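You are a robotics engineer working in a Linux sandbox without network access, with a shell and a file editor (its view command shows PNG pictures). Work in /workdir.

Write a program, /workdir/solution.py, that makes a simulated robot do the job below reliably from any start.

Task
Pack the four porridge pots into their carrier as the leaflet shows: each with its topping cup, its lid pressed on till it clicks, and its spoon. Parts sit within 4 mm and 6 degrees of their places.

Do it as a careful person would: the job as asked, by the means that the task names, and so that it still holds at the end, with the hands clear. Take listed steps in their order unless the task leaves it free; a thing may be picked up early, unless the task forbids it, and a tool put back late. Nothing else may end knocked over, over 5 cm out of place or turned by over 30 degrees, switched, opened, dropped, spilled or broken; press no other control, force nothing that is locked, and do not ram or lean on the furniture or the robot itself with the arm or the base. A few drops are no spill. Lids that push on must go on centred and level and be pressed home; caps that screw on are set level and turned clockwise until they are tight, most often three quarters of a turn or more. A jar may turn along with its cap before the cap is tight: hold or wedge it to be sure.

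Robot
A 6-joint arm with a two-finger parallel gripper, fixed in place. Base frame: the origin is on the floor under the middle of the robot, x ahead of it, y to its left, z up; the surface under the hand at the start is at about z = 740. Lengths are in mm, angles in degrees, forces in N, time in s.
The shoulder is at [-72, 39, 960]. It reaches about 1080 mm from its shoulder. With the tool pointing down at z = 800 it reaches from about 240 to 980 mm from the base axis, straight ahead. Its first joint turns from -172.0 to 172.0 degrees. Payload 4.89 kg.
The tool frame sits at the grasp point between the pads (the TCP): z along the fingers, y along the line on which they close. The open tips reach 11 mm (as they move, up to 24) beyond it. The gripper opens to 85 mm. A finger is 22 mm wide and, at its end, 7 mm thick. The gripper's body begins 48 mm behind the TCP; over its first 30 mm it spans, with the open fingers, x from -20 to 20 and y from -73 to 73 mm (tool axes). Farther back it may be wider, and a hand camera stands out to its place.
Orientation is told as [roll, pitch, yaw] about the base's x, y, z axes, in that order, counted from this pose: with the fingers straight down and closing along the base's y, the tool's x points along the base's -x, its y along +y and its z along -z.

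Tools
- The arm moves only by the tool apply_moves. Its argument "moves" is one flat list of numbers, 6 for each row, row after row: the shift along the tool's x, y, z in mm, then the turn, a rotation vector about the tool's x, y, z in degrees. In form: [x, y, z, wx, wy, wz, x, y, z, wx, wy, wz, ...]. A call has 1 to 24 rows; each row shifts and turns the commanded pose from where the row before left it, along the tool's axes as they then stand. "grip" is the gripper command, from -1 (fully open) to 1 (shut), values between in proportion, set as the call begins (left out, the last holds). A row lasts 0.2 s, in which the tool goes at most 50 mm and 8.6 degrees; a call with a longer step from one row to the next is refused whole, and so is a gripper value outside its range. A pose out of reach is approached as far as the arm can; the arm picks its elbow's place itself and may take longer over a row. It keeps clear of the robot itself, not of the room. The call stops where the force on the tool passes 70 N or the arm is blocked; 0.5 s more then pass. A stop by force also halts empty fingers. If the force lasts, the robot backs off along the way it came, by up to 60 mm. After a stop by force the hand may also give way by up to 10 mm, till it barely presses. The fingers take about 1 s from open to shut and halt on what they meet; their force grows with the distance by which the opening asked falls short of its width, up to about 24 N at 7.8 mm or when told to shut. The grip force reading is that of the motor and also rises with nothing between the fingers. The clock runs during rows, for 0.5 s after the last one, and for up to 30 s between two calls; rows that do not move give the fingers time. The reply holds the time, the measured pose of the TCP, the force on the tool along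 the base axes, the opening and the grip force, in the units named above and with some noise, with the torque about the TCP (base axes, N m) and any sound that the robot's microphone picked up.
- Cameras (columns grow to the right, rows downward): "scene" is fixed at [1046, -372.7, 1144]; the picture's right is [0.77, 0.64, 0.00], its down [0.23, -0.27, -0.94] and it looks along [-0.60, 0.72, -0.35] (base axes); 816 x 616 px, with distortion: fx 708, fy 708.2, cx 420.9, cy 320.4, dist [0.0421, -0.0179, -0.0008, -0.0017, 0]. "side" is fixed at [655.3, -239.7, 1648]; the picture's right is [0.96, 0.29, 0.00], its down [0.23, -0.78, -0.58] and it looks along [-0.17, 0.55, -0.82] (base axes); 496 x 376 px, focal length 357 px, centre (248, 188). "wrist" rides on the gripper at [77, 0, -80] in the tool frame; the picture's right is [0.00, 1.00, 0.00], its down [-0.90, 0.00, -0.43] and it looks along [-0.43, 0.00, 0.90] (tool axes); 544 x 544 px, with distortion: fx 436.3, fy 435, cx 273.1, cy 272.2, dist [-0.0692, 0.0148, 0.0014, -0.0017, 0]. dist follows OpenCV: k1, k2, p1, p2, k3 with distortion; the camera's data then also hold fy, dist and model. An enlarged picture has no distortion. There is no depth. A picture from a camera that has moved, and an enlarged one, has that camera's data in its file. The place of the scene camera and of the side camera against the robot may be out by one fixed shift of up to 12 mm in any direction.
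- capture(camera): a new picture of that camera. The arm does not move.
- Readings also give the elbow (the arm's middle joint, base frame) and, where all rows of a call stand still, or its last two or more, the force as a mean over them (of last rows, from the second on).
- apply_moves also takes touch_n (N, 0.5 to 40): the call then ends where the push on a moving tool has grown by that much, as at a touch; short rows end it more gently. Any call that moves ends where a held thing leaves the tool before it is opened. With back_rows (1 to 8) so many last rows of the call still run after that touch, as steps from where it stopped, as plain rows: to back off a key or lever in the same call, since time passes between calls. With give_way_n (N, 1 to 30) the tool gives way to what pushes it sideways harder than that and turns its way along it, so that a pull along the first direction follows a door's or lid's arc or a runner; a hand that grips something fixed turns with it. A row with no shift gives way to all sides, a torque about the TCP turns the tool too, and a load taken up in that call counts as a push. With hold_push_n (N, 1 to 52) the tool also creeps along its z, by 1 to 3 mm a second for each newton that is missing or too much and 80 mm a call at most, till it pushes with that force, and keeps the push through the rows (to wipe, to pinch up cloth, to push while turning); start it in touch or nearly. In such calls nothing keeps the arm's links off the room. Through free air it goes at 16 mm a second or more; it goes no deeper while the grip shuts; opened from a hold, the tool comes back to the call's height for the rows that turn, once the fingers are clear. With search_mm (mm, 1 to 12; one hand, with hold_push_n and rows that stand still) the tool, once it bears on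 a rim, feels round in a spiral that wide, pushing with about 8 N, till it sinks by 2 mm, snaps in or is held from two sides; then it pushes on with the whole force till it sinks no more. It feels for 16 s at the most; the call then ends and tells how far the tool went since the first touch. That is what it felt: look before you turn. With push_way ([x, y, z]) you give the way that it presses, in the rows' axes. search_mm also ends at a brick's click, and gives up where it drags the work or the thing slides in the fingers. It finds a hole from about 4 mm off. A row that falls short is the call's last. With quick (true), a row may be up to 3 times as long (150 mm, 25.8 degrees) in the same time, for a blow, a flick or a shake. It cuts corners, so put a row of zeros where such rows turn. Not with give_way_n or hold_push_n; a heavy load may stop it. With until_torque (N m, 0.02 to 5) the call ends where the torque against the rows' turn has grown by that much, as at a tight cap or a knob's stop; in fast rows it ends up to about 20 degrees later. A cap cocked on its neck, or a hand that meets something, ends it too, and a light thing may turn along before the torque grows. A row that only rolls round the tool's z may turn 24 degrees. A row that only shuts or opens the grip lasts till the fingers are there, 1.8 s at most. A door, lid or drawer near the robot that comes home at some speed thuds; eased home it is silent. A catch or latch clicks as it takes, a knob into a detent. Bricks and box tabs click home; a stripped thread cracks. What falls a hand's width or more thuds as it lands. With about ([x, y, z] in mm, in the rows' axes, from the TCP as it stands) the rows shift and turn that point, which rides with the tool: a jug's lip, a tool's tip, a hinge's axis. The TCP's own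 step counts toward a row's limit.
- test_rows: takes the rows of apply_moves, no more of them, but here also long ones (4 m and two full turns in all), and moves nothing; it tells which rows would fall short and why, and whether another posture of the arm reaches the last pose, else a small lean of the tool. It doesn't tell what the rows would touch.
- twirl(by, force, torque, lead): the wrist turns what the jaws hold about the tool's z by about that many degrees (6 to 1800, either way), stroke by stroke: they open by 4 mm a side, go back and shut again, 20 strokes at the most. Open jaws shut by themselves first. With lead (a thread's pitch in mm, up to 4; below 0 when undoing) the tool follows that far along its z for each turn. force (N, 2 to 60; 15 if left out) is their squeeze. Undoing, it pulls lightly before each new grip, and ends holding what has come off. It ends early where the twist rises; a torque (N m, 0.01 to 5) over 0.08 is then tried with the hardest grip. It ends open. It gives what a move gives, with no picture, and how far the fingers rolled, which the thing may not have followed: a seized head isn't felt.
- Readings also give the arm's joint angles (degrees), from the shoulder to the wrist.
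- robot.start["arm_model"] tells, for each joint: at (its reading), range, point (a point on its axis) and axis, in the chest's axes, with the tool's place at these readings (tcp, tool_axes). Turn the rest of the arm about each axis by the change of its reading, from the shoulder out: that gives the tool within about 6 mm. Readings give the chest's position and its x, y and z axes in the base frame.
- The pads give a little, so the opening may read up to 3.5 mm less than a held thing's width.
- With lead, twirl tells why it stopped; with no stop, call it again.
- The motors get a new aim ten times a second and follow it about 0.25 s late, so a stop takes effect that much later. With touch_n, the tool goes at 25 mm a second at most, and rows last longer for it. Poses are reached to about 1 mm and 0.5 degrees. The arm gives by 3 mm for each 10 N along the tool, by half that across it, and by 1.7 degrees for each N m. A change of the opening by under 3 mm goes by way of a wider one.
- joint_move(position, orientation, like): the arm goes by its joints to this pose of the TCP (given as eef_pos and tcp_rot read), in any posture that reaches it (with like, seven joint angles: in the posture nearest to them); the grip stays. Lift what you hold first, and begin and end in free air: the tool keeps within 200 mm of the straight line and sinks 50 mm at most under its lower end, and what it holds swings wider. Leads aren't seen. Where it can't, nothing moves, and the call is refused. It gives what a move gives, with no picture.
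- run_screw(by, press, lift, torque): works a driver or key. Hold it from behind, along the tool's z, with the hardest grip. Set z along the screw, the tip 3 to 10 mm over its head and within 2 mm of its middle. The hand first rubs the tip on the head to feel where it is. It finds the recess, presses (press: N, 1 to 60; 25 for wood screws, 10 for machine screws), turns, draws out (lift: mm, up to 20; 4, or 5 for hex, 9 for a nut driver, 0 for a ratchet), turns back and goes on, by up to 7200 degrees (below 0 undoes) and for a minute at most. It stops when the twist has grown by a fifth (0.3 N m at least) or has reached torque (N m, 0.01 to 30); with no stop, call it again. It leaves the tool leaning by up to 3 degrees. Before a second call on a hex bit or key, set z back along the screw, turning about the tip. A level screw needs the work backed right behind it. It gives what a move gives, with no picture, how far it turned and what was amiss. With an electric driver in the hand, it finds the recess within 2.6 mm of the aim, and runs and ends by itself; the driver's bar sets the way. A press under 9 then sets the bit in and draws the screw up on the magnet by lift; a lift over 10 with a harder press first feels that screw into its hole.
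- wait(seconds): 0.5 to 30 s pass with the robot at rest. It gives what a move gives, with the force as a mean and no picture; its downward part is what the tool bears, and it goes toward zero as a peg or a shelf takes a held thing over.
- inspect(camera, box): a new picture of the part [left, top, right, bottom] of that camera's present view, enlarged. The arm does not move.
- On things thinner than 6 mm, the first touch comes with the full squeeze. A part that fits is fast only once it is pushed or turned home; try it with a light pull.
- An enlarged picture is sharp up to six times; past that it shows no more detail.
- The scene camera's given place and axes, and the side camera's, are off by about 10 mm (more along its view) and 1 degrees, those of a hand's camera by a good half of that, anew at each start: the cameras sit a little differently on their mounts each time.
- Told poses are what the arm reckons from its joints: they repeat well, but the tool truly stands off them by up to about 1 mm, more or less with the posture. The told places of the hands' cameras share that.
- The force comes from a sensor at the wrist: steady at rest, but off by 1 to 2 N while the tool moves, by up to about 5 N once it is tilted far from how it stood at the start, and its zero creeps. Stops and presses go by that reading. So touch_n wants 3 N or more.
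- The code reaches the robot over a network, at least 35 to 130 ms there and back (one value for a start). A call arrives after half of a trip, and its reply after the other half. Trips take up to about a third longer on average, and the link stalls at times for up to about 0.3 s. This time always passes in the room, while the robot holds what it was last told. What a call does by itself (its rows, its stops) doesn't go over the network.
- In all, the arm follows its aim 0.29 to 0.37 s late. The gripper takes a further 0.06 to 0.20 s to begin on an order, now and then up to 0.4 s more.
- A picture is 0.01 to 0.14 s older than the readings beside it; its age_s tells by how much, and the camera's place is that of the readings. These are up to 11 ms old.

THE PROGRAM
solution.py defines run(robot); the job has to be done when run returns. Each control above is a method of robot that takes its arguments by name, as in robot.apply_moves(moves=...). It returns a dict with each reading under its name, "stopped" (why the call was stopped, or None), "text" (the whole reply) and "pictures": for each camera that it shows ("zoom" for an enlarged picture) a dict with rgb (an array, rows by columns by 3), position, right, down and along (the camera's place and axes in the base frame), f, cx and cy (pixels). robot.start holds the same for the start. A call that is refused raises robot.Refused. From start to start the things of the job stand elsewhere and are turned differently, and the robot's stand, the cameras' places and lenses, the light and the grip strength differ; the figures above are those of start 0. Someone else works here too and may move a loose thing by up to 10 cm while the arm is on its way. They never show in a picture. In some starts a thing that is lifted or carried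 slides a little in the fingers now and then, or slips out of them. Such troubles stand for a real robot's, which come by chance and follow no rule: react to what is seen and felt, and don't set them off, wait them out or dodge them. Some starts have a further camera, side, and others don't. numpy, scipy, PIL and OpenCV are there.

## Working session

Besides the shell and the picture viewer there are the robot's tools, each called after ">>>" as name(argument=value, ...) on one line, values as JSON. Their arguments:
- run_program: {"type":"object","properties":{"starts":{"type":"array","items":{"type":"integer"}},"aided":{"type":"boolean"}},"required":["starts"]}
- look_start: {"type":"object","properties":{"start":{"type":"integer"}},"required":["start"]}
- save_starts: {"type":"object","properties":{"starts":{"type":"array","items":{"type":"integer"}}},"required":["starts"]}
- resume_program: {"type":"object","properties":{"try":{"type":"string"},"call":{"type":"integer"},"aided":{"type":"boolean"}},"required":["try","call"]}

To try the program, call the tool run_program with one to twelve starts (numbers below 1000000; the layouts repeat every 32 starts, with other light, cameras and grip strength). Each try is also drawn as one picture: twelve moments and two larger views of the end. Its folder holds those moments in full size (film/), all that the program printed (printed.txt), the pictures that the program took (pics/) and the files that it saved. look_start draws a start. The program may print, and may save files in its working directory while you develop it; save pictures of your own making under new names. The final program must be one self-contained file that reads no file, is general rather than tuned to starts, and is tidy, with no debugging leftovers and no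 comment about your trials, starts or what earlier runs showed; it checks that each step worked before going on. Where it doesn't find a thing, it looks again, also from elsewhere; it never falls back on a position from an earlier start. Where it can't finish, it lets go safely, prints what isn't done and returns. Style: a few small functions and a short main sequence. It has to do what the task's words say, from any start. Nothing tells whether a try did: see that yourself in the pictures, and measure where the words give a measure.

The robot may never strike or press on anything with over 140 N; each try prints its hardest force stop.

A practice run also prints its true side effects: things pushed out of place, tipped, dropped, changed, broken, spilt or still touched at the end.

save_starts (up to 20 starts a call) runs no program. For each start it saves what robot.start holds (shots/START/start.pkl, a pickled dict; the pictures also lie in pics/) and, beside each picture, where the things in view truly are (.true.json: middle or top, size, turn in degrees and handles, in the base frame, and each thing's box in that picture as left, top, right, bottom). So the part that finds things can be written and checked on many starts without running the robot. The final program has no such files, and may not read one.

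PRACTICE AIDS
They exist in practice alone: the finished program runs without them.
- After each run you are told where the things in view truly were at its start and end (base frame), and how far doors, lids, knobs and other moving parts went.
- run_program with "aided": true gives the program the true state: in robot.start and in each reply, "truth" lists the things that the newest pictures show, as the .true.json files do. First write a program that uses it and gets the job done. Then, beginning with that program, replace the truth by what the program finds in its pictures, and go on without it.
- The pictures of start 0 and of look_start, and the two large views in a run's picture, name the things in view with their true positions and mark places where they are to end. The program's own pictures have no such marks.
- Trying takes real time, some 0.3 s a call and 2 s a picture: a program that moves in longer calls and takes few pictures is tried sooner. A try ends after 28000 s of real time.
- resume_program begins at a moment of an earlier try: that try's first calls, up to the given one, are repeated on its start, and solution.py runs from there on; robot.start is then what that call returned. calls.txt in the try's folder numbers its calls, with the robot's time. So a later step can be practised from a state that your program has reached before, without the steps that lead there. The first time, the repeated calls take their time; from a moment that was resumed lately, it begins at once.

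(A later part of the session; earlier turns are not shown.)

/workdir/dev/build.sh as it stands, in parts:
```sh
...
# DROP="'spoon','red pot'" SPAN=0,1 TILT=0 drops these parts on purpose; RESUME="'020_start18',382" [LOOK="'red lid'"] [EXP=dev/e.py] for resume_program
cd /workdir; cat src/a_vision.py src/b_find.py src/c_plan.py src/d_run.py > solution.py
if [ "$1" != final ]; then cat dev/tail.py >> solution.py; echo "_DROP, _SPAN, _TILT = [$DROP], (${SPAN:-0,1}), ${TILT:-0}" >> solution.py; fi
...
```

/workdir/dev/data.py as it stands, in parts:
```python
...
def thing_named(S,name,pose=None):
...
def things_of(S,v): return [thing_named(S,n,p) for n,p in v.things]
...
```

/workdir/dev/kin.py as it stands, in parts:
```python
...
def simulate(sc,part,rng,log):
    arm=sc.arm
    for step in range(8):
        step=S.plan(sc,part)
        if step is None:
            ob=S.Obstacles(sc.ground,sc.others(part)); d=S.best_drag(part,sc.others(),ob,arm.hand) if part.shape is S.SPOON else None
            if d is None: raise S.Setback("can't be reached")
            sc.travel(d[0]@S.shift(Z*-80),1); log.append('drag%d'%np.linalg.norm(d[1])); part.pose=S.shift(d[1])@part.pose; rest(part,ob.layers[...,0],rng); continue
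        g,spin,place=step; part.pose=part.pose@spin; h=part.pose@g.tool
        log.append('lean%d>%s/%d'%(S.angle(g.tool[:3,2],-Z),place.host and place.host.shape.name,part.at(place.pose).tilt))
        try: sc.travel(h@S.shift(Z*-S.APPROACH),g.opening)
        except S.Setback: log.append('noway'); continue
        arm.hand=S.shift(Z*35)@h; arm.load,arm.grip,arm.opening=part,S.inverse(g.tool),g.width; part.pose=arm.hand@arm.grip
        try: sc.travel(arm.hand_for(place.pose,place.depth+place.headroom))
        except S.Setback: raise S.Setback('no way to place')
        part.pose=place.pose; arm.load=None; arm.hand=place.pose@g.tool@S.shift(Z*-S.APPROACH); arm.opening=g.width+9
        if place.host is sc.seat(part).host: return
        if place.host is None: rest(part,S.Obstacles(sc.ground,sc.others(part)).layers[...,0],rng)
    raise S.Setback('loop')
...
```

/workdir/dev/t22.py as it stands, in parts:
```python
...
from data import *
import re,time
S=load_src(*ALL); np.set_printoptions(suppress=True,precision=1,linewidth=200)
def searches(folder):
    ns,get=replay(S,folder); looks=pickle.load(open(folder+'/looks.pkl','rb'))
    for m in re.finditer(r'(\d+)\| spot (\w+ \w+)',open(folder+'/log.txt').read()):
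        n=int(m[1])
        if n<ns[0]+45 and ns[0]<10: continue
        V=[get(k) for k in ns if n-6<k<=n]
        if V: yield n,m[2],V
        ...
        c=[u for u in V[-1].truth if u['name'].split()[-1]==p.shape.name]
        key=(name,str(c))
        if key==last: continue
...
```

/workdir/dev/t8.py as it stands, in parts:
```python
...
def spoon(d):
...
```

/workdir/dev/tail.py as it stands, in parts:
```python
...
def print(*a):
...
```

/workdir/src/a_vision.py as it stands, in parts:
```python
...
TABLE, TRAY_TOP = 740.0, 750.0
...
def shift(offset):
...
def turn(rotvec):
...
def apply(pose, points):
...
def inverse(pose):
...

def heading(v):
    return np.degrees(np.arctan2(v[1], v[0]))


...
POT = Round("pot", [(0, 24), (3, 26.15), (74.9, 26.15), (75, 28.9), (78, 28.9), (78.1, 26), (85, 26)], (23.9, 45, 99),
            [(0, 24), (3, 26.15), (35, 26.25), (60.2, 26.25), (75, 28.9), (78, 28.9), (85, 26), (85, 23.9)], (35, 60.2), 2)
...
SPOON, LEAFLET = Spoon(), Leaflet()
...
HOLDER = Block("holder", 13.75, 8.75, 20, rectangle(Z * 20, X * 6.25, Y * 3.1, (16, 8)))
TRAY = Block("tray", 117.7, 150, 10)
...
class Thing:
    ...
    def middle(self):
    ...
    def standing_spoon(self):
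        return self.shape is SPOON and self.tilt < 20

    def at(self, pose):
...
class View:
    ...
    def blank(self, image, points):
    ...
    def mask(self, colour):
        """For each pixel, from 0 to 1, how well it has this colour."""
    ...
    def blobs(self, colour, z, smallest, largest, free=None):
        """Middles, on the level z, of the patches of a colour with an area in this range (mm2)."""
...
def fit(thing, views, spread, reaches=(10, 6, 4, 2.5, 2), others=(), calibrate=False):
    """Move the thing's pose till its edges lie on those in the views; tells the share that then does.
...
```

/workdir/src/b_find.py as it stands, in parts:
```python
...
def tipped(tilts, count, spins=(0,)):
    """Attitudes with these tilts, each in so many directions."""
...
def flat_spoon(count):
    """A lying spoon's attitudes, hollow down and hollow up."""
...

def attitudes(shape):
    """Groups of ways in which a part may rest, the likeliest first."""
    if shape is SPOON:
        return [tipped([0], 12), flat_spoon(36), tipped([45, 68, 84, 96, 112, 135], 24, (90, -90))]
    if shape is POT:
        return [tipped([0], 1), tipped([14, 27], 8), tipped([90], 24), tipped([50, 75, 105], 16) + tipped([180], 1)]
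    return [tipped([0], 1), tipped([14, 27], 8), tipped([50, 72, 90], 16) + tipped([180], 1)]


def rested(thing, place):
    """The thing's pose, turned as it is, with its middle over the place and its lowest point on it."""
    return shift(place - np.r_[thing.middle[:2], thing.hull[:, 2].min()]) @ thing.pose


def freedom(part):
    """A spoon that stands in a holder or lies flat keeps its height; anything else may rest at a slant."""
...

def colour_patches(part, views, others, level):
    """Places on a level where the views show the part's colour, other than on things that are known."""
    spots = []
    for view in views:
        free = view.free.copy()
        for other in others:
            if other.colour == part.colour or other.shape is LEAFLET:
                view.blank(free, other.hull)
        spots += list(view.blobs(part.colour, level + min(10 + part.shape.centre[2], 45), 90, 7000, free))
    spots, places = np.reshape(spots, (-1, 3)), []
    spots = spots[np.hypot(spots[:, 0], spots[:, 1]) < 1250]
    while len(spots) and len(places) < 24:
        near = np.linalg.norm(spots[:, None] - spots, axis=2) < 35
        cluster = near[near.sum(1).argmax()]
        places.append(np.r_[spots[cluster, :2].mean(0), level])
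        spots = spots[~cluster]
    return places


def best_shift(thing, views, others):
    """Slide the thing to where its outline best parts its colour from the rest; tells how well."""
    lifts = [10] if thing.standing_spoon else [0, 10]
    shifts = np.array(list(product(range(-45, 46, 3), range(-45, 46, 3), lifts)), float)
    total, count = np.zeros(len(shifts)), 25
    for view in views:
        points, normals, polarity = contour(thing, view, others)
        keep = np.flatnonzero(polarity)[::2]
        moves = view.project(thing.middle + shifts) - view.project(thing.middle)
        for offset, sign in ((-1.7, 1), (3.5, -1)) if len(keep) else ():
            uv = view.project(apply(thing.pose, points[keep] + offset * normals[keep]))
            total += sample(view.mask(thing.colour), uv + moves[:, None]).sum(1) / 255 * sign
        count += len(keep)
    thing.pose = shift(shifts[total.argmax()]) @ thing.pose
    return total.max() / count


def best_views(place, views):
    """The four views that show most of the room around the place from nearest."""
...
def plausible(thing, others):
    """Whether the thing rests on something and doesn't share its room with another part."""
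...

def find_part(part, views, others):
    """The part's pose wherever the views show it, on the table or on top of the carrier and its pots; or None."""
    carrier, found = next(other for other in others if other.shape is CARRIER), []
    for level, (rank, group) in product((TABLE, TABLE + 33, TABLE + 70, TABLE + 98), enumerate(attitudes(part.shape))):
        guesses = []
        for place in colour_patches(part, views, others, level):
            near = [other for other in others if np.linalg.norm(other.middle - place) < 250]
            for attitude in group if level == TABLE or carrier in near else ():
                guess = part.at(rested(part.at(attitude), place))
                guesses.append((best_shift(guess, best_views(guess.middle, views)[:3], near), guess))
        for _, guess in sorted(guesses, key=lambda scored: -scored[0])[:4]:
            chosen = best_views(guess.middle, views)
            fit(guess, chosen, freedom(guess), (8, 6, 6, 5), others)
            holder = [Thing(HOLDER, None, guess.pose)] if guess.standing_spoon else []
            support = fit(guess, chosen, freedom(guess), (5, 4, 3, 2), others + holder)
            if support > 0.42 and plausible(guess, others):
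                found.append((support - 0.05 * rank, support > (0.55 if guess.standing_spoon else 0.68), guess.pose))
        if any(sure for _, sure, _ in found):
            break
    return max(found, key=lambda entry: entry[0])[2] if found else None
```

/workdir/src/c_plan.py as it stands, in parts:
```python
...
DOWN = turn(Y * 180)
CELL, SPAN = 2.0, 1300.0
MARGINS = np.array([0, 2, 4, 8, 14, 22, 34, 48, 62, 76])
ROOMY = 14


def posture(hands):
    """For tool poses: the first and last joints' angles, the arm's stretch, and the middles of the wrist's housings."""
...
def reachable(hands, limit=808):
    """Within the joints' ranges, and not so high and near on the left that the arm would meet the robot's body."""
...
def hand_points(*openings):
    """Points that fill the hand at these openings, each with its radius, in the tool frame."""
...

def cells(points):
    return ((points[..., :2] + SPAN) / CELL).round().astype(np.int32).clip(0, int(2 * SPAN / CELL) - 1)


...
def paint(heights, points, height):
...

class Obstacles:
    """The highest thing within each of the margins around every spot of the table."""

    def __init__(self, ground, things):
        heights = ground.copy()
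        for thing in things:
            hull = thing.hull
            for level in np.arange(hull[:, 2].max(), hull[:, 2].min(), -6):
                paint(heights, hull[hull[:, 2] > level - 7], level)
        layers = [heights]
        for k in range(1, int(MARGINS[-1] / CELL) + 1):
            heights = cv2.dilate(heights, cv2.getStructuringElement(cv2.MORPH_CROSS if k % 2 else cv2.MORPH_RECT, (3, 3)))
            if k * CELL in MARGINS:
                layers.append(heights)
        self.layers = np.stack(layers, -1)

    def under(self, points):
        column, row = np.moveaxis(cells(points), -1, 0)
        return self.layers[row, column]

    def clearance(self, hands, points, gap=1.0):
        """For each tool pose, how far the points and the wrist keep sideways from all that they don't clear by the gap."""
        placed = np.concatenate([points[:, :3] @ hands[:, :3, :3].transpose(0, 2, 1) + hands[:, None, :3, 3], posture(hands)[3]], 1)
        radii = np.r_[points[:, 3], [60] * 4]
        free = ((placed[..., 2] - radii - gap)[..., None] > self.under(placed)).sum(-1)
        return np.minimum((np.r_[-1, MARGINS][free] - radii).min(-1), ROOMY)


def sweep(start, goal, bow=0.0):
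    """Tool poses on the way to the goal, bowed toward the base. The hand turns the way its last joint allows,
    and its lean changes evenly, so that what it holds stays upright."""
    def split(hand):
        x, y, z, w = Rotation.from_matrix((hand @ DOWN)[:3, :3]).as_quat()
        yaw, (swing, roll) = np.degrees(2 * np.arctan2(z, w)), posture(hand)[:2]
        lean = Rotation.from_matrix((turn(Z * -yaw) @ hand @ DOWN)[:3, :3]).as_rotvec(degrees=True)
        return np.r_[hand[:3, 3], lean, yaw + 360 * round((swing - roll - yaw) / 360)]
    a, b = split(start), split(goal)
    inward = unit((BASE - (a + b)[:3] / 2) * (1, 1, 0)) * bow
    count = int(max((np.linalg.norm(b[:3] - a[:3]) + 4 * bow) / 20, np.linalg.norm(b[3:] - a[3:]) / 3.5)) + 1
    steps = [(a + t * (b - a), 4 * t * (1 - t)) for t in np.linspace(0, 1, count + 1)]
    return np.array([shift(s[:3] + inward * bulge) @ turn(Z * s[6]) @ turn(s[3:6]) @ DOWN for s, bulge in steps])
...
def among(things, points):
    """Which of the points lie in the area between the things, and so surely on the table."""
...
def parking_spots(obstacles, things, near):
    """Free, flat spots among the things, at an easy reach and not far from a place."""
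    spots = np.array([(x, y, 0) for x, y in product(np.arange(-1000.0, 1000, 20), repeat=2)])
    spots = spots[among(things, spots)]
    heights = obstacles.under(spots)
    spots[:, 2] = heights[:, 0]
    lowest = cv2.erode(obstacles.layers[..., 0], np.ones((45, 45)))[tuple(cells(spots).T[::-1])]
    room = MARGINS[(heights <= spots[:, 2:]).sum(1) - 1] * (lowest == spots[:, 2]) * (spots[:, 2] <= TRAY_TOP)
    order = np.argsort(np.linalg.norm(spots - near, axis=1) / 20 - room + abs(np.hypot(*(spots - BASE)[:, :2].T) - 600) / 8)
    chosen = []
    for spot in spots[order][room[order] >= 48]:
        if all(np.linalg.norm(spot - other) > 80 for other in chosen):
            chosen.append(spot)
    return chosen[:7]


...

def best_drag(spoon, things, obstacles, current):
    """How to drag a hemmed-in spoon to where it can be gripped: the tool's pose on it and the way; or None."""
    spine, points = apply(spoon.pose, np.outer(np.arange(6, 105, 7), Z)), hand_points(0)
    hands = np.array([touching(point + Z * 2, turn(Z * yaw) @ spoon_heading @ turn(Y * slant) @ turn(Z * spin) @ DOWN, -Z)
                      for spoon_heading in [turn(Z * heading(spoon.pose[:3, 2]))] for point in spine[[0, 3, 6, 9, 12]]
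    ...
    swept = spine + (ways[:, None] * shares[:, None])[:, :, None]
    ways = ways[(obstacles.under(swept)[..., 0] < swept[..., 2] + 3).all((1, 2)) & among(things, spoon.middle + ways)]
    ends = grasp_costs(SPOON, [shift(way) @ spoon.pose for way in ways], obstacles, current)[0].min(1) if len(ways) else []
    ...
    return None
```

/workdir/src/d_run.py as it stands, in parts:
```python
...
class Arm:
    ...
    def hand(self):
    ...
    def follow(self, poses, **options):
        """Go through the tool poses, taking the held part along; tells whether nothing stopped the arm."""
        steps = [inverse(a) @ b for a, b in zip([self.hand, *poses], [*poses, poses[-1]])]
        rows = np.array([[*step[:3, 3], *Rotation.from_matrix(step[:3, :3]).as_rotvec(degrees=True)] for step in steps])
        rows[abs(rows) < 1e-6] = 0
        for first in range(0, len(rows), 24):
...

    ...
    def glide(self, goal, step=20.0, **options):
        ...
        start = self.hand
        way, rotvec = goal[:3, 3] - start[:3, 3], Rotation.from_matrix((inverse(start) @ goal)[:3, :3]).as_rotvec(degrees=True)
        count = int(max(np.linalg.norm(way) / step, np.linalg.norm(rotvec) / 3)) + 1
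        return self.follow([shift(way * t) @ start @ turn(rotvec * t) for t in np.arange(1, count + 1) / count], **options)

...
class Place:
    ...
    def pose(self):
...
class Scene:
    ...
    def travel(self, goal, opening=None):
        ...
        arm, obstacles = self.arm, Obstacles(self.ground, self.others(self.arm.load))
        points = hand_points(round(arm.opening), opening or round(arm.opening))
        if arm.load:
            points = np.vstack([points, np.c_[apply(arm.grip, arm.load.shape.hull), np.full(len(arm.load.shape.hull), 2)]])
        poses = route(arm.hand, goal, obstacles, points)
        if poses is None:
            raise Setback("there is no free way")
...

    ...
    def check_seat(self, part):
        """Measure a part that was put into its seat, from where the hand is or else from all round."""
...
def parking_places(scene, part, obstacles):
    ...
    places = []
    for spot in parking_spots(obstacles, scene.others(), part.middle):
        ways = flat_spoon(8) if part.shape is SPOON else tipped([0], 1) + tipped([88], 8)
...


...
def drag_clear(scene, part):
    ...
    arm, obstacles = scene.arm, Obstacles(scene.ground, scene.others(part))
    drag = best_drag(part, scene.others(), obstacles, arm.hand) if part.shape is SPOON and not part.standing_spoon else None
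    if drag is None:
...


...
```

```bash
cd /workdir/dev && cat > t23.py <<'EOF'
from t22 import *
for n,name,V in searches('../runs/020_start18'):
    if n!=321: continue
    T=[t for t in things_of(S,V[-1]) if str(t)!=name]; p=thing_named(S,name); G=[]
    for place in S.colour_patches(p,V,T,740):
        for a in S.flat_spoon(36):
            g=p.at(S.rested(p.at(a),place)); G.append((S.best_shift(g,V,T),g))
    for sc,g in sorted(G,key=lambda x:-x[0])[:6]:
        b=g.middle; S.fit(g,V,S.freedom(g),(8,6,6,5),T); q=S.fit(g,V,S.freedom(g),(5,4,3,2),T); print('%.2f'%sc,b,g.middle,'%.1f %.0f %.2f'%(g.tilt,S.heading(g.pose[:3,2]),q))
EOF
python3 t23.py
```

```text
0.14 [446.4 519.3 752.2] [449.7 520.5 752.2] 90.0 -37 0.37
0.13 [446.4 516.3 753.3] [453.7 514.7 753.5] 88.7 -40 0.27
0.13 [476.4 495.3 752.2] [480.8 489.1 752.2] 90.0 -40 0.21
0.11 [476.4 495.3 753.3] [480.  489.6 753.5] 88.7 -41 0.26
0.11 [470.4 489.3 753.3] [475.7 489.3 753.4] 88.7 -45 0.25
0.11 [470.4 489.3 752.2] [477.  488.7 752.2] 90.0 -44 0.26
```

```bash
cd /workdir/dev && cat > t23.py <<'EOF'
from t22 import *
for n,name,V in searches('../runs/020_start18'):
    if n!=321: continue
    T=[t for t in things_of(S,V[-1]) if str(t)!=name]; p=thing_named(S,name)
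    for place in S.colour_patches(p,V,T,740):
        print(place,max(S.best_shift(p.at(S.rested(p.at(a),place)),V,T) for a in S.flat_spoon(36)))
    ims=[np.vstack([v.rgb[...,::-1],np.dstack([v.mask('green')]*3)]) for v in V]
    cv2.imwrite('../view/a.png',cv2.resize(np.hstack(ims),None,fx=.6,fy=.6,interpolation=cv2.INTER_AREA))
EOF
python3 t23.py
```

```text
[583.2 343.5 740. ] 0.0
[461.4 483.3 740. ] 0.13537936913895993
```

View /workdir/view/a.png

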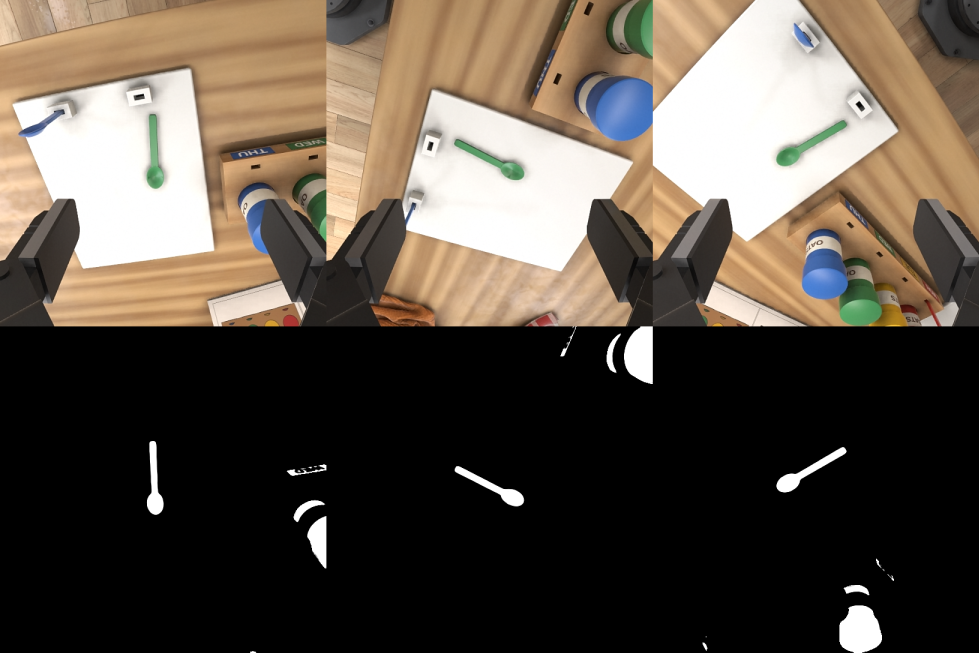

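```bash
cd /workdir && python3 - <<'EOF'
p='src/b_find.py'; s=open(p).read()
s=s.replace("near = [other for other in others if np.linalg.norm(other.middle - place) < 250]","near = [other for other in others if other.shape is not TRAY and np.linalg.norm(other.middle - place) < 250]")
open(p,'w').write(s)
EOF
cd dev; python3 t22.py ../runs/020_start18 | head -8; cd ..; DROP="'spoon'" SPAN=0.15,0.6 sh dev/build.sh
```

```text
250 red spoon 0.71 [-0.3 -2.6  1.5] tilt 4.6/4 1s
269 yellow spoon 0.82 [-0.1 -0.9 -0.8] tilt 90.0/90 4s
305 green spoon 0.86 [-0.5 -1.8  1.4] tilt 88.7/89 4s
321 green spoon 0.85 [-0.4 -1.6  1.4] tilt 88.7/89 4s
364 blue spoon 0.69 [-0.3 -0.9 -0.7] tilt 88.7/89 2s
388 yellow spoon 0.82 [-0.2 -1.1 -0.8] tilt 90.0/90 5s
419 green spoon 0.86 [-0.4 -1.6  1.4] tilt 88.7/89 4s
467 blue spoon 0.77 [-0.3 -1.1 -0.7] tilt 88.7/89 2s
1442 solution.py
```

>>> run_program(starts=[21,22], aided=true)

```text
start 21: the program ran to its end; ended at 1899 s after 714 calls; force stops 0; side effects: pp spoon2 on the floor; picture: runs/023_start21/film.png
truly, at the start (base frame, mm): pot carrier middle [392.0, 574.0, 756.0], turned -45.0 degrees; porridge pot middle [404.0, 723.0, 782.0], turned -78.0 degrees; hazelnut cup middle [306.0, 920.0, 754.0], turned 66.0 degrees; porridge spoon middle [103.0, 645.0, 804.0], turned -42.0 degrees; porridge pot middle [98.0, 941.0, 782.0], turned 17.0 degrees; chocolate cup middle [574.0, 333.0, 764.0], turned -106.0 degrees; porridge spoon middle [29.0, 712.0, 804.0], turned -42.0 degrees; porridge pot middle [-56.0, 760.0, 787.0], turned 72.0 degrees; raspberry cup middle [217.0, 585.0, 754.0], turned 154.0 degrees; porridge spoon middle [462.0, 256.0, 804.0], turned -43.0 degrees; porridge pot middle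 [278.0, 477.0, 782.0], turned -175.0 degrees; banana cup middle [338.0, 388.0, 754.0], turned -154.0 degrees; porridge spoon middle [535.0, 188.0, 804.0], turned -43.0 degrees; pot lid middle [740.0, 484.0, 750.0], turned -135.0 degrees; pot lid middle [736.0, 351.0, 760.0], turned -120.0 degrees; pot lid middle [572.0, 567.0, 750.0], turned 79.0 degrees
truly, at the end (base frame, mm): pot carrier middle [392.0, 574.0, 756.0], turned -45.0 degrees; porridge pot middle [319.0, 666.0, 796.0], turned -83.0 degrees; hazelnut cup middle [319.0, 667.0, 834.0], turned 102.0 degrees; porridge spoon middle [282.0, 630.0, 803.0], turned -46.0 degrees; porridge pot middle [375.0, 611.0, 796.0], turned 21.0 degrees; chocolate cup middle [375.0, 612.0, 834.0], turned -72.0 degrees; porridge spoon middle [339.0, 573.0, 803.0], turned -45.0 degrees; porridge pot middle [431.0, 556.0, 796.0], turned 28.0 degrees; porridge spoon middle [139.0, 248.0, 3.0], turned 179.0 degrees; porridge pot middle [485.0, 501.0, 796.0], turned 180.0 degrees; banana cup middle [485.0, 502.0, 834.0], turned -159.0 degrees; porridge spoon middle [447.0, 464.0, 803.0], turned -45.0 degrees; pot lid middle [319.0, 666.0, 841.0], turned -100.0 degrees; pot lid middle [375.0, 611.0, 841.0], turned -85.0 degrees; pot lid middle [431.0, 556.0, 841.0], turned 94.0 degrees; pot lid middle [485.0, 501.0, 841.0], turned -164.0 degrees

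start 22: the program ran to its end; ended at 2629 s after 865 calls; force stops 0; side effects: pp spoon1 on the floor; pp spoon2 on the floor; picture: runs/023_start22/film.png
truly, at the start (base frame, mm): pot carrier middle [358.0, 543.0, 756.0], turned -42.0 degrees; porridge pot middle [229.0, 924.0, 782.0], turned 74.0 degrees; hazelnut cup middle [-58.0, 738.0, 759.0], turned 170.0 degrees; porridge spoon middle [71.0, 606.0, 804.0], turned -45.0 degrees; porridge pot middle [37.0, 774.0, 792.0], turned -81.0 degrees; chocolate cup middle [709.0, 400.0, 754.0], turned -130.0 degrees; porridge spoon middle [0.0, 677.0, 804.0], turned -45.0 degrees; porridge pot middle [166.0, 788.0, 792.0], turned -55.0 degrees; raspberry cup middle [232.0, 481.0, 754.0], turned -2.0 degrees; porridge spoon middle [425.0, 252.0, 804.0], turned -45.0 degrees; porridge pot middle [455.0, 608.0, 782.0], turned 66.0 degrees; banana cup middle [373.0, 308.0, 761.0], turned -1.0 degrees; porridge spoon middle [496.0, 182.0, 804.0], turned -45.0 degrees; pot lid middle [402.0, 190.0, 750.0], turned 136.0 degrees; pot lid middle [481.0, 282.0, 760.0], turned -49.0 degrees; pot lid middle [622.0, 161.0, 750.0], turned -40.0 degrees
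truly, at the end (base frame, mm): pot carrier middle [358.0, 543.0, 756.0], turned -42.0 degrees; porridge pot middle [281.0, 632.0, 796.0], turned 62.0 degrees; hazelnut cup middle [281.0, 632.0, 834.0], turned 127.0 degrees; porridge spoon middle [247.0, 594.0, 803.0], turned -42.0 degrees; porridge pot middle [339.0, 579.0, 796.0], turned -50.0 degrees; chocolate cup middle [340.0, 579.0, 834.0], turned -102.0 degrees; porridge spoon middle [-235.0, 54.0, 2.0], turned -79.0 degrees; porridge pot middle [396.0, 528.0, 796.0], turned -67.0 degrees; raspberry cup middle [397.0, 528.0, 834.0], turned -14.0 degrees; porridge spoon middle [305.0, -29.0, 3.0], turned -17.0 degrees; porridge pot middle [454.0, 475.0, 796.0], turned 64.0 degrees; banana cup middle [455.0, 475.0, 834.0], turned -15.0 degrees; porridge spoon middle [420.0, 437.0, 803.0], turned -42.0 degrees; pot lid middle [281.0, 632.0, 841.0], turned -137.0 degrees; pot lid middle [339.0, 579.0, 841.0], turned -21.0 degrees; pot lid middle [396.0, 528.0, 841.0], turned -62.0 degrees
```

```bash
cd /workdir && cat > dev/story.sh <<'EOF'
#!/bin/sh
# story.sh RUN [lines]: what happened from the first setback on
for d in /workdir/runs/$1*; do echo "== $(basename $d)"; awk '/SETBACK|INJECT|CRASH/{on=1} /check_seat.*True/{if(on)print; on=0} /END/{print; next} on' $d/log.txt | grep -E "SETBACK|END|CRASH|Error|INJECT|plan |spot |check_seat|best_drag|lower False|press_home" | grep -v "slipped out" | sed -E 's/ cpu [0-9.]+$//; s/ roll.*stretch/ st/; s/SETBACK the/!!/; s/ +/ /g' | cut -c1-120 | head -${2:-45}; done
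EOF
sh dev/story.sh 023
```

```text
== 023_start21
224| INJECT red spoon [210.6 634.9 905.2]
233| spot red spoon [ 99.9 641.1 804.5] tilt 5 ERR [-0.1 -1.9 0.5] tilt 5/5
235| plan red spoon z 81 lean 0 w 6 slant 5/0 st 525/571 to carrier tilt 0
251| check_seat red spoon True off [-0.7 -0.9 0. ] tilt 0.8
259| INJECT yellow spoon [175.8 645.7 903.8]
269| spot yellow spoon [ 77.1 749.4 753.3] tilt 89 ERR [ 0.1 -1.6 1.3] tilt 89/89
271| plan yellow spoon z 29 lean 60 w 10 slant 29/60 st 748/424 to holder tilt 0
296| spot yellow spoon [102.6 640.4 804.5] tilt 2 ERR [-0.4 -1.6 0.5] tilt 2/2
296| plan yellow spoon z 81 lean 0 w 6 slant 2/0 st 536/541 to carrier tilt 0
311| check_seat yellow spoon True off [-0.2 -0.8 -0. ] tilt 0.5
320| INJECT green spoon [440.7 328.5 904.7]
329| spot green spoon [427.4 517.1 787.1] tilt 132 ERR [ 88.4 -55.9 -15.9] tilt 132/0
331| plan green spoon z 21 lean 135 w 10 slant 27/46 st 433/356 to None tilt 89
339| spot green spoon False
359| spot green spoon False
359| !! green spoon wasn't found
379| spot green spoon [180.4 336.7 804.5] tilt 1 ERR [-158.6 -236.3 1.5] tilt 1/0
381| plan green spoon z 82 lean 12 w 6 slant 12/12 st 330/533 to carrier tilt 0
383| !!re is no free way
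387| spot green spoon [405.2 535. 784.6] tilt 134 ERR [ 66.2 -38. -18.4] tilt 134/0
387| plan green spoon z 21 lean 135 w 10 slant 39/46 st 418/460 to None tilt 89
396| spot green spoon False
416| spot green spoon [136.9 283.2 742.2] tilt 90 ERR [-202.1 -289.8 -60.8] tilt 90/0
416| plan green spoon z 67 lean 135 w 10 slant 45/45 st 368/683 to None tilt 90
418| !!re is no free way
422| spot green spoon [373.7 505.6 775.6] tilt 132 ERR [ 34.7 -67.4 -27.4] tilt 132/0
422| plan green spoon z 45 lean 135 w 10 slant 4/46 st 471/685 to None tilt 89
430| spot green spoon [416.6 541.8 753.3] tilt 89 ERR [ 77.6 -31.2 -49.7] tilt 89/0
430| plan green spoon NO STEP
430| best_drag None
430| !! green spoon can't be reached
436| spot green spoon False
456| spot green spoon False
456| !! green spoon wasn't found
456| plan blue spoon z 81 lean 0 w 6 slant 1/0 st 420/509 to carrier tilt 0
464| INJECT blue spoon [499.4 296.8 905.6]
473| spot blue spoon [581.6 160.9 753.3] tilt 89 ERR [-0.4 -0.1 2.3] tilt 89/90
475| plan blue spoon z 51 lean 60 w 10 slant 29/60 st 472/417 to holder tilt 0
490| lower False off [ 0. -0.5 19.5]
496| lower False off [-0.3 0.1 19.9]
502| lower False off [ 1. -0.1 19.3]
508| lower False off [-1.4 -0.1 19.6]
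522| spot blue spoon [103.3 641.7 804.5] tilt 0 ERR [-0.7 -1.3 0.5] tilt 0/0
522| plan blue spoon z 81 lean 0 w 6 slant 0/0 st 547/509 to carrier tilt 0
537| check_seat blue spoon True off [-0.9 -0.3 0. ] tilt 1.6
== 023_start22
49| !! yellow pot wasn't between the fingers
55| spot yellow pot [108.6 755.2 792.6] tilt 0 ERR [0.6 1.2 0.6] tilt 0/0
57| plan yellow pot z 58 lean 12 w 57 slant 12/12 st 705/589 to carrier tilt 0
72| check_seat yellow pot True off [ 0.4 -0.6 0.2] tilt 0.2
231| INJECT red spoon [188.3 597.9 905.5]
240| spot red spoon [258.4 569.2 752.2] tilt 90 ERR [200.4 -25.8 -63.8] tilt 90/19
242| plan red spoon NO STEP
242| best_drag None
242| !! red spoon can't be reached
248| spot red spoon [ 20.6 618.3 761.8] tilt 99 ERR [-37.4 23.3 -54.2] tilt 99/19
250| plan red spoon z 47 lean 120 w 10 slant 25/30 st 427/731 to None tilt 90
258| spot red spoon [219.3 568.5 791.5] tilt 44 ERR [160.3 -27.5 -24.5] tilt 44/18
258| plan red spoon z 82 lean 12 w 6 slant 39/12 st 332/551 to carrier tilt 0
266| spot red spoon [ 45.7 603.8 800.2] tilt 39 ERR [-13.3 7.8 -15.8] tilt 39/18
266| plan red spoon z 82 lean 12 w 6 slant 33/12 st 462/505 to carrier tilt 0
274| spot red spoon [258. 568. 753.3] tilt 89 ERR [199. -28. -62.7] tilt 89/18
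274| plan red spoon NO STEP
274| best_drag None
274| !! red spoon can't be reached
280| spot red spoon [ 27.3 617.9 763.6] tilt 102 ERR [-31.7 21.9 -52.4] tilt 102/18
282| plan red spoon z 69 lean 120 w 10 slant 18/30 st 477/709 to None tilt 90
290| spot red spoon False
310| spot red spoon [855.6 144.1 779.3] tilt 46 ERR [359.6 -37.9 -24.7] tilt 46/0
310| plan red spoon z 81 lean 0 w 6 slant 46/0 st 543/527 to carrier tilt 0
318| !!re is no free way
318| spot red spoon [881.7 188.2 784.8] tilt 143 ERR [385.7 6.2 -19.2] tilt 143/0
318| plan red spoon z 21 lean 135 w 10 slant 14/45 st 709/395 to None tilt 90
326| spot red spoon False
346| spot red spoon [888.1 222. 743.3] tilt 89 ERR [392.1 40. -60.7] tilt 89/0
346| plan red spoon z 51 lean 60 w 10 slant 29/60 st 721/394 to holder tilt 0
354| spot red spoon False
374| spot red spoon [970.8 96.3 779.8] tilt 46 ERR [474.8 -85.7 -24.2] tilt 46/0
374| plan red spoon z 82 lean 12 w 6 slant 49/12 st 645/504 to carrier tilt 0
376| !!re is no free way
379| !!re is no free way
379| spot red spoon [888.9 145.7 792.4] tilt 42 ERR [392.9 -36.3 -11.6] tilt 42/0
379| !! red spoon wasn't got at
379| plan yellow spoon z 81 lean 0 w 6 slant 1/0 st 584/499 to carrier tilt 0
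388| INJECT yellow spoon [ 36.1 660.7 904.3]
398| spot yellow spoon False
418| spot yellow spoon [350.9 602. 804.6] tilt 2 ERR [313.9 -5. -4.4] tilt 2/41
420| plan yellow spoon NO STEP
420| !! yellow spoon can't be reached
426| spot yellow spoon [349.6 579.9 775.6] tilt 44 ERR [312.6 -27.1 -33.4] tilt 44/41
428| plan yellow spoon NO STEP
```

```bash
cd /workdir && ls runs/023_start22/o2[3-4]*.jpg runs/023_start22/o39*.jpg | xargs -n1 basename | tr '\n' ' '; python3 dev/mont.py view/a.png 3 430 runs/023_start22/o{236,238,240,394,396,398}.jpg && echo ok; grep -h -A8 "left the tool" runs/01[4789]_start*/log.txt | grep -E "left the tool|spot" | cut -c1-110 | head -20
```

```text
o236.jpg o238.jpg o240.jpg o242.jpg o244.jpg o246.jpg o248.jpg o394.jpg o396.jpg o398.jpg ok
290|    mv {} [655.9, 584.7, 986.0] F [-0.1, 0.3, -0.4] w 0.0 heard: thud stopped in row 20: the held thing le
299| spot green spoon [675.1 552.3 763.9] tilt 66
128|    mv {} [592.2, 580.7, 934.6] F [-0.1, -0.1, -0.3] w 0.0 stopped in row 19: the held thing left the tool
137| spot hazelnut cup [471.2 581.3 754.6] tilt 0 ERR [-0.8 -1.7  0.6] tilt 0/0 cpu 0.3
161|    mv {} [547.5, 521.9, 920.3] F [-0.3, -0.1, -0.2] w 10.7 stopped in row 13: the held thing left the too
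170| spot chocolate cup [451.7 584.8 762.6] tilt 70 ERR [-0.3 -1.2 -0.4] tilt 70/69 cpu 8.2
489|    mv {} [490.1, 338.6, 897.3] F [-1.2, 0.4, 1.6] w 0.0 stopped in row 9: the held thing left the tool; t
496| spot blue lid [561.7 311.5 759.4] tilt 1 ERR [125.7 -86.5 -81.6] tilt 1/0 cpu 0.1
54|    mv {} [226.1, 679.8, 941.5] F [3.2, -0.7, 0.5] w 0.0 stopped in row 8: the held thing left the tool; th
61| spot yellow pot [ 86.4 727.7 782.8] tilt 0 ERR [-0.6 -0.3  0.8] tilt 0/0 cpu 0.3
592|    mv {} [598.1, 394.5, 898.4] F [-1.7, 2.0, 0.2] w 0.0 heard: thud stopped in row 13: the held thing lef
599| spot yellow lid [704.2 274.3 759.6] tilt 0 ERR [-0.8  0.3 -0.4] tilt 0/0 cpu 0.2
674|    mv {} [803.0, 358.6, 818.7] F [-1.2, -0.4, -0.9] w 0.0 stopped in row 18: the held thing left the tool
681| spot blue lid [785.3 384.7 755.4] tilt 13 ERR [217.3 -59.3 -85.6] tilt 13/0 cpu 0.1
553|    mv {} [659.6, 367.8, 814.2] F [-0.2, 0.1, -0.3] w 0.0 stopped in row 5: the held thing left the tool; 
560| spot yellow lid [655.8 369.1 759.3] tilt 0 ERR [-0.2 -0.9 -0.7] tilt 0/0 cpu 0.1
90|    mv {} [434.8, 459.2, 946.7] F [-1.7, 0.7, 1.3] w 0.0 heard: thud stopped in row 9: the held thing left 
97| spot blue pot False cpu 0.1
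117| spot blue pot False cpu 0.3
137| spot blue pot False cpu 0.3
```

View /workdir/view/a.png

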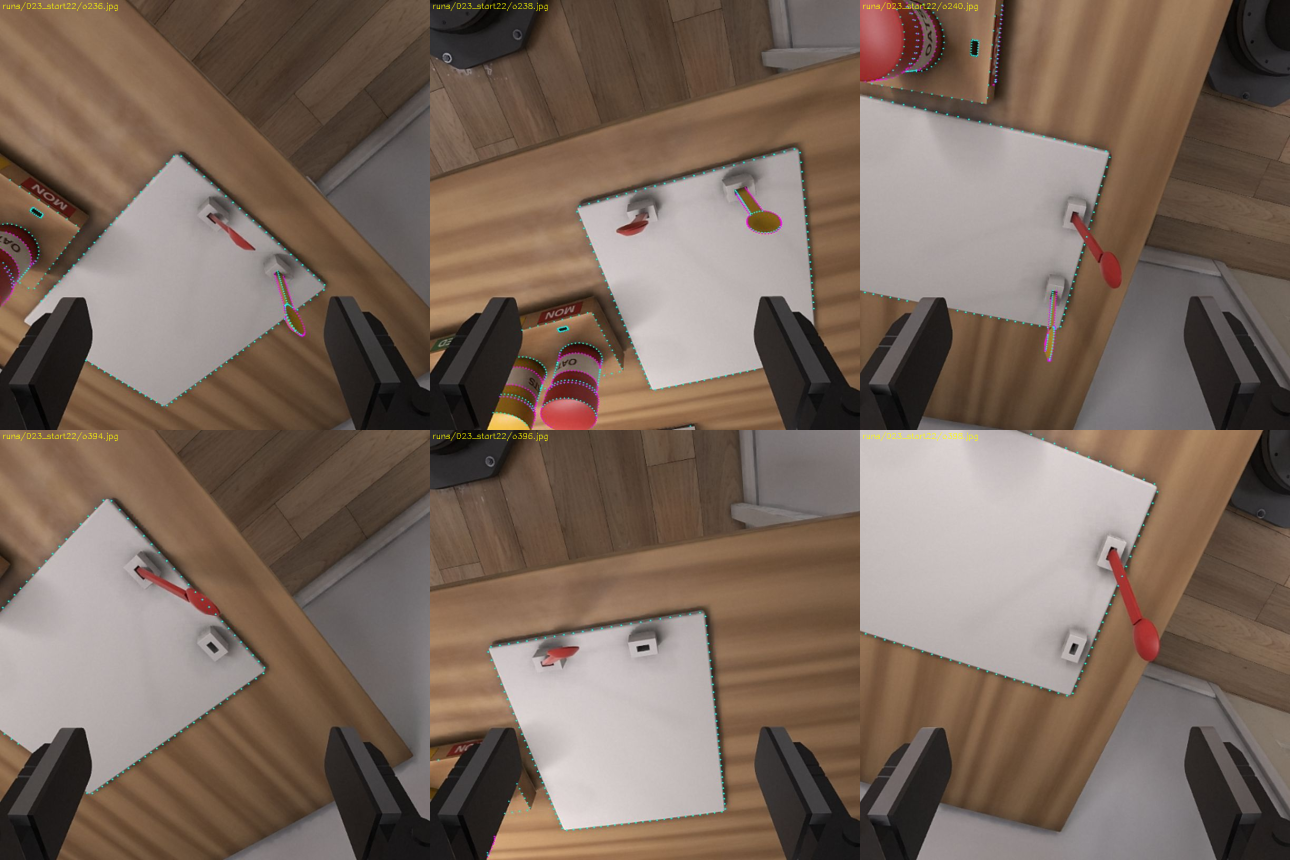

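```bash
cd /workdir && cp -r src src_v2 && python3 - <<'EOF'
p='src/c_plan.py'; s=open(p).read()
old=s[s.index('class Obstacles:'):s.index('    heights = obstacles.under(spots)')]
new='''class Obstacles:
    """The highest thing within each of the margins around every spot of the table."""

    def __init__(self, ground, things):
        self.things, heights = things, ground.copy()
        for thing in things:
            hull = thing.hull
            for level in np.arange(hull[:, 2].max(), hull[:, 2].min(), -6):
                paint(heights, hull[hull[:, 2] > level - 7], level)
        layers = [heights]
        for k in range(1, int(MARGINS[-1] / CELL) + 1):
            heights = cv2.dilate(heights, cv2.getStructuringElement(cv2.MORPH_CROSS if k % 2 else cv2.MORPH_RECT, (3, 3)))
            if k * CELL in MARGINS:
                layers.append(heights)
        self.layers = np.stack(layers, -1)

    def under(self, points, layer=slice(None)):
        column, row = np.moveaxis(cells(points), -1, 0)
        return self.layers[row, column, layer]

    def astray(self, points):
        """How far the points lie outside the area between the things, beyond which the table may end."""
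        area = cv2.convexHull(np.array([thing.middle[:2] for thing in self.things if thing.shape is not LEAFLET], np.float32))
        return np.array([max(-cv2.pointPolygonTest(area, tuple(point[:2]), True), 0) for point in points])

    def clearance(self, hands, points):
        """For each tool pose, how far the hand keeps sideways from all that reaches up to it."""
        middles, radii = balls(hands, points)
        free = ((middles[..., 2] - radii - 1)[..., None] > self.under(middles)).sum(-1)
        return np.minimum((np.r_[-1, MARGINS][free] - radii).min(-1), ROOMY)

    def headroom(self, hands, points, room):
        """For each tool pose, how far the hand could sink before it came level with anything within this room."""
        middles, radii = balls(hands, points)
        return (middles[..., 2] - radii - self.under(middles, np.searchsorted(MARGINS, radii + room))).min(-1)


def sweep(start, goal):
    """Closely spaced tool poses from start to goal. The hand turns the way its last joint allows,
    and its lean changes evenly, so that what it holds stays upright."""
    def split(hand):
        x, y, z, w = Rotation.from_matrix((hand @ DOWN)[:3, :3]).as_quat()
        yaw, (swing, roll) = np.degrees(2 * np.arctan2(z, w)), posture(hand)[:2]
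        lean = Rotation.from_matrix((turn(Z * -yaw) @ hand @ DOWN)[:3, :3]).as_rotvec(degrees=True)
        return np.r_[hand[:3, 3], lean, yaw + 360 * round((swing - roll - yaw) / 360)]
    return np.array([shift(s[:3]) @ turn(Z * s[6]) @ turn(s[3:6]) @ DOWN for s in np.linspace(split(start), split(goal), 120)])


def thinned(poses):
    """Of closely spaced poses, as few as keep each step within a row's length."""
    kept = [poses[0]]
    for before, pose in zip(poses, poses[1:]):
        step = step_between(kept[-1], pose)
        if np.linalg.norm(step[:3]) > 40 or np.linalg.norm(step[3:]) > 7.5:
            kept.append(before)
    return [*kept[1:], poses[-1]]


def route(start, goal, obstacles, points, load=None):
    """A short, roomy way as a list of tool poses; None if there is no free one. A load, given by its
    points in the tool frame, is carried as low as things allow and kept away from the table's edge."""
    straight, best, least = sweep(start, goal), None, np.inf
    bulge = 1 - np.linspace(-1, 1, len(straight)) ** 2
    lowest = straight[:, 2, 3] if load is None else TABLE + 22 - (straight[:, 2, :3] @ load.T).min(1)
    for room, bow in product((ROOMY, 8, 2), BOWS):
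        hands = straight.copy()
        hands[:, :3, 3] += np.outer(bulge, bow)
        heights = np.maximum(hands[:, 2, 3] - obstacles.headroom(hands, points, room) + 18, lowest)
        heights[[0, -1]] = np.maximum(heights[[0, -1]], (start[2, 3], goal[2, 3]))
        gone = np.linalg.norm(np.diff(hands[:, :2, 3], axis=0, prepend=hands[:1, :2, 3]), axis=1).cumsum()
        hands[:, 2, 3] = (heights - np.maximum(abs(gone[:, None] - gone) - 20, 0)).max(1)
        way = np.vstack([start[:3, 3], hands[:, :3, 3], goal[:3, 3]])
        hazard = 0 if load is None else ((way[:, 2] - lowest.mean()) / 35) ** 2 + (obstacles.astray(way) / 15) ** 2
        cost = (np.linalg.norm(np.gradient(way, axis=0), axis=1) * (1 + hazard)).sum() * (ROOMY / room) ** 0.5 + 20 * (ROOMY - room)
        if cost < least and reachable(hands[3:], 812).all():
            best, least = hands, cost
    return None if best is None else [*thinned(sweep(start, best[0])), *thinned(best), *thinned(sweep(best[-1], goal))]


def parking_spots(obstacles, near):
    """Free, flat spots among the things, at an easy reach and not far from a place."""
    spots = np.array([(x, y, 0) for x, y in product(np.arange(-1000.0, 1000, 20), repeat=2)])
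    spots = spots[obstacles.astray(spots) < 10]
'''
s=s.replace(old,new)
s=s.replace('''def cells(points):''','''def balls(hands, points):
    """The middles and radii of balls that fill the hand and the wrist, for each tool pose."""
    middles = points[:, :3] @ hands[:, :3, :3].transpose(0, 2, 1) + hands[:, None, :3, 3]
    return np.concatenate([middles, posture(hands)[3]], 1), np.r_[points[:, 3], [60] * 4]


def cells(points):''')
s=s.replace("ROOMY = 14\n","ROOMY = 14\nBOWS = [0 * X] + [apply(turn(Z * yaw), X * size) for size, yaw in product((50, 110, 190), range(0, 360, 45))]\n")
s=s.replace("def best_drag(spoon, things, obstacles, current):","def best_drag(spoon, obstacles, current):")
s=s.replace("& among(things, spoon.middle + ways)]","& (obstacles.astray(spoon.middle + ways) <= obstacles.astray([spoon.middle]) + 20)]")
open(p,'w').write(s)

p='src/a_vision.py'; s=open(p).read()
s=s.replace('''def heading(v):''','''def step_between(start, goal):
    """The shift and the turn that lead from one pose to another, along the first one's axes."""
    step = inverse(start) @ goal
    return np.r_[step[:3, 3], Rotation.from_matrix(step[:3, :3]).as_rotvec(degrees=True)]


def heading(v):''')
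s=s.replace("        return self.shape is SPOON and self.tilt < 20","        return self.shape is SPOON and self.tilt < 12 and abs(self.pose[2, 3] - TRAY_TOP) < 2")
open(p,'w').write(s)

p='src/d_run.py'; s=open(p).read()
s=s.replace('''        steps = [inverse(a) @ b for a, b in zip([self.hand, *poses], [*poses, poses[-1]])]
        rows = np.array([[*step[:3, 3], *Rotation.from_matrix(step[:3, :3]).as_rotvec(degrees=True)] for step in steps])
''','''        rows = np.array([step_between(a, b) for a, b in zip([self.hand, *poses], [*poses, poses[-1]])])
''')
s=s.replace('''        way, rotvec = goal[:3, 3] - start[:3, 3], Rotation.from_matrix((inverse(start) @ goal)[:3, :3]).as_rotvec(degrees=True)
''','''        way, rotvec = np.split(step_between(start, goal), 2)
''').replace("[shift(way * t) @ start @ turn(rotvec * t) for t","[start @ shift(way * t) @ turn(rotvec * t) for t")
s=s.replace('''        points = hand_points(round(arm.opening), opening or round(arm.opening))
        if arm.load:
            points = np.vstack([points, np.c_[apply(arm.grip, arm.load.shape.hull), np.full(len(arm.load.shape.hull), 2)]])
        poses = route(arm.hand, goal, obstacles, points)
''','''        points, load = hand_points(round(arm.opening), opening or round(arm.opening)), None
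        if arm.load:
            load = apply(arm.grip, arm.load.shape.hull)
            points = np.vstack([points, np.c_[load, np.zeros(len(load))]])
        poses = route(arm.hand, goal, obstacles, points, load)
''')
s=s.replace("parking_spots(obstacles, scene.others(), part.middle)","parking_spots(obstacles, part.middle)").replace("best_drag(part, scene.others(), obstacles, arm.hand)","best_drag(part, obstacles, arm.hand)")
open(p,'w').write(s)
p='dev/kin.py'; s=open(p).read()
s=s.replace("S.best_drag(part,sc.others(),ob,arm.hand)","S.best_drag(part,ob,arm.hand)"); open(p,'w').write(s)

p='src/b_find.py'; s=open(p).read()
old=s[s.index('def attitudes(shape):'):s.index('def rested(')]
new='''def attitudes(shape):
    """Groups of ways in which a part may rest, the likeliest first; the last holds for it anywhere."""
    if shape is SPOON:
        return [tipped([0], 12), flat_spoon(36), tipped([0, 180], 12) + tipped(range(15, 180, 15), 20, (0, 90, 180, 270))]
    slanted, lying = tipped([14, 27], 8), tipped([90 if shape is POT else 70], 24)
    return [tipped([0], 1), slanted + lying, tipped([0, 180], 1) + slanted + tipped([45, 68, 90, 112, 135, 158], 16)]


'''
s=s.replace(old,new)
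old=s[s.index('def colour_patches('):s.index('    total, count = np.zeros(len(shifts)), 25')]
new='''def colour_patches(part, views, others, heights):
    """Places, at one of the heights, where the views agree best on the part's colour, other than on known things."""
    spots, places = [], []
    for view in views:
        free = view.free.copy()
        for other in others:
            if other.colour == part.colour or other.shape is LEAFLET:
                view.blank(free, other.hull)
        for spot in view.blobs(part.colour, heights[0], 90, 7000, free):
            if np.hypot(*spot[:2]) < 1250:
                spots.append(spot + np.outer((heights - spot[2]) / (view.eye - spot)[2], view.eye - spot))
    spots = np.reshape(spots, (-1, len(heights), 3)).swapaxes(0, 1)
    while spots.size and len(places) < 24:
        apart = np.linalg.norm(spots[:, :, None] - spots[:, None], axis=-1)
        height, spot = np.unravel_index((1 / (1 + (apart / 15) ** 2)).sum(-1).argmax(), apart.shape[:2])
        cluster = apart[height, spot] < 35
        if cluster.sum() > 1 or len(heights) == 1:
            places.append(spots[height, cluster].mean(0))
        spots = spots[:, ~cluster]
    return places


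def first_guesses(part, group, views, others, anywhere):
    """The part in each attitude at each patch of its colour, with the shifts to be tried from there:
    over the table and the trays or, if it may be anywhere, all round."""
    if anywhere:
        heights, shifts = np.arange(TABLE, TABLE + 150, 4), product(np.arange(-14, 15, 2) * (1.3 if part.shape is SPOON else 2), repeat=3)
    else:
        heights, shifts = np.array([TRAY_TOP + min(part.shape.centre[2], 35)]), product(range(-45, 46, 3), range(-45, 46, 3), (0, 10))
    shifts = np.array(list(shifts), float)
    for place, attitude in product(colour_patches(part, views, others, heights), group):
        pose = shift(place) @ attitude @ shift(-part.shape.centre) if anywhere else rested(part.at(attitude), np.r_[place[:2], TABLE])
        yield part.at(pose), shifts if anywhere or part.shape is not SPOON or attitude[2, 2] < 1 else shifts[1::2]


def best_shift(thing, shifts, views, others):
    """Shift the thing to where its outline best parts its colour from the rest; tells how well."""
    others = [other for other in others if other.shape is not TRAY and np.linalg.norm(other.middle - thing.middle) < 250]
'''
s=s.replace(old,new)
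old=s[s.index('def find_part('):]
new='''def find_part(part, views, others):
    """The part's pose wherever the views show it, or None. The less likely a pose, the better it has to fit."""
    found = []
    for rank, group in enumerate(attitudes(part.shape)):
        guesses = [(best_shift(guess, shifts, best_views(guess.middle, views)[:3], others), guess)
                   for guess, shifts in first_guesses(part, group, views, others, anywhere=rank == 2)]
        for _, guess in sorted(guesses, key=lambda scored: -scored[0])[:4 + 2 * rank]:
            chosen = best_views(guess.middle, views)
            fit(guess, chosen, freedom(guess), (8, 6, 6, 5), others)
            holder = [Thing(HOLDER, None, guess.pose)] if guess.standing_spoon else []
            support = fit(guess, chosen, freedom(guess), (5, 4, 3, 2), others + holder)
            if support - 0.06 * rank > 0.42 and plausible(guess, others):
                found.append((support - 0.06 * rank, support > (0.55 if guess.standing_spoon else 0.68), guess.pose))
        if any(sure for _, sure, _ in found):
            break
    return max(found, key=lambda entry: entry[0])[2] if found else None
'''
s=s.replace(old,new)
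open(p,'w').write(s)
EOF
cd dev; sed -i 's/if n<ns\[0\]+45 and ns\[0\]<10: continue/if n<ns[0]+45 and ns[0]<10 or n>int(os.environ.get("N",999)): continue/; s/^import re,time/import re,time,os/; s/key=(name,str(c))/key=(name,str([u["centre"] for u in c]),np.round(V[0].eye\/60).tolist())/' t22.py
(N=430 python3 t22.py ../runs/023_start22 > /tmp/k1 2>&1 & N=480 python3 t22.py ../runs/023_start21 > /tmp/k2 2>&1; wait); cat /tmp/k1; echo; cat /tmp/k2
```

```text
Still running in the background as job /tmp/bash_jobs.1000/bfe520db03f4 (pid 6677).
```

```bash
cat /tmp/k1 /tmp/k2; uptime
```

```text
233 red spoon 0.78 [-0.1 -2.   0.6] tilt 4.9/5 1s
269 yellow spoon 0.88 [ 0.1 -1.6  1.3] tilt 88.7/89 2s
296 yellow spoon 0.72 [-0.4 -1.6  0.5] tilt 2.5/2 0s
329 green spoon NONE
339 green spoon NONE
359 green spoon NONE
379 green spoon NONE
387 green spoon NONE
396 green spoon NONE
416 green spoon NONE
422 green spoon NONE
430 green spoon 0.57 [ 77.6 -31.2 -49.7] tilt 88.7/0 2s
436 green spoon NONE
456 green spoon NONE
473 blue spoon 0.79 [-0.4 -0.1  2.4] tilt 88.7/90 2s
 05:00:10 up  9:04,  0 users,  load average: 1.16, 1.07, 0.83
```

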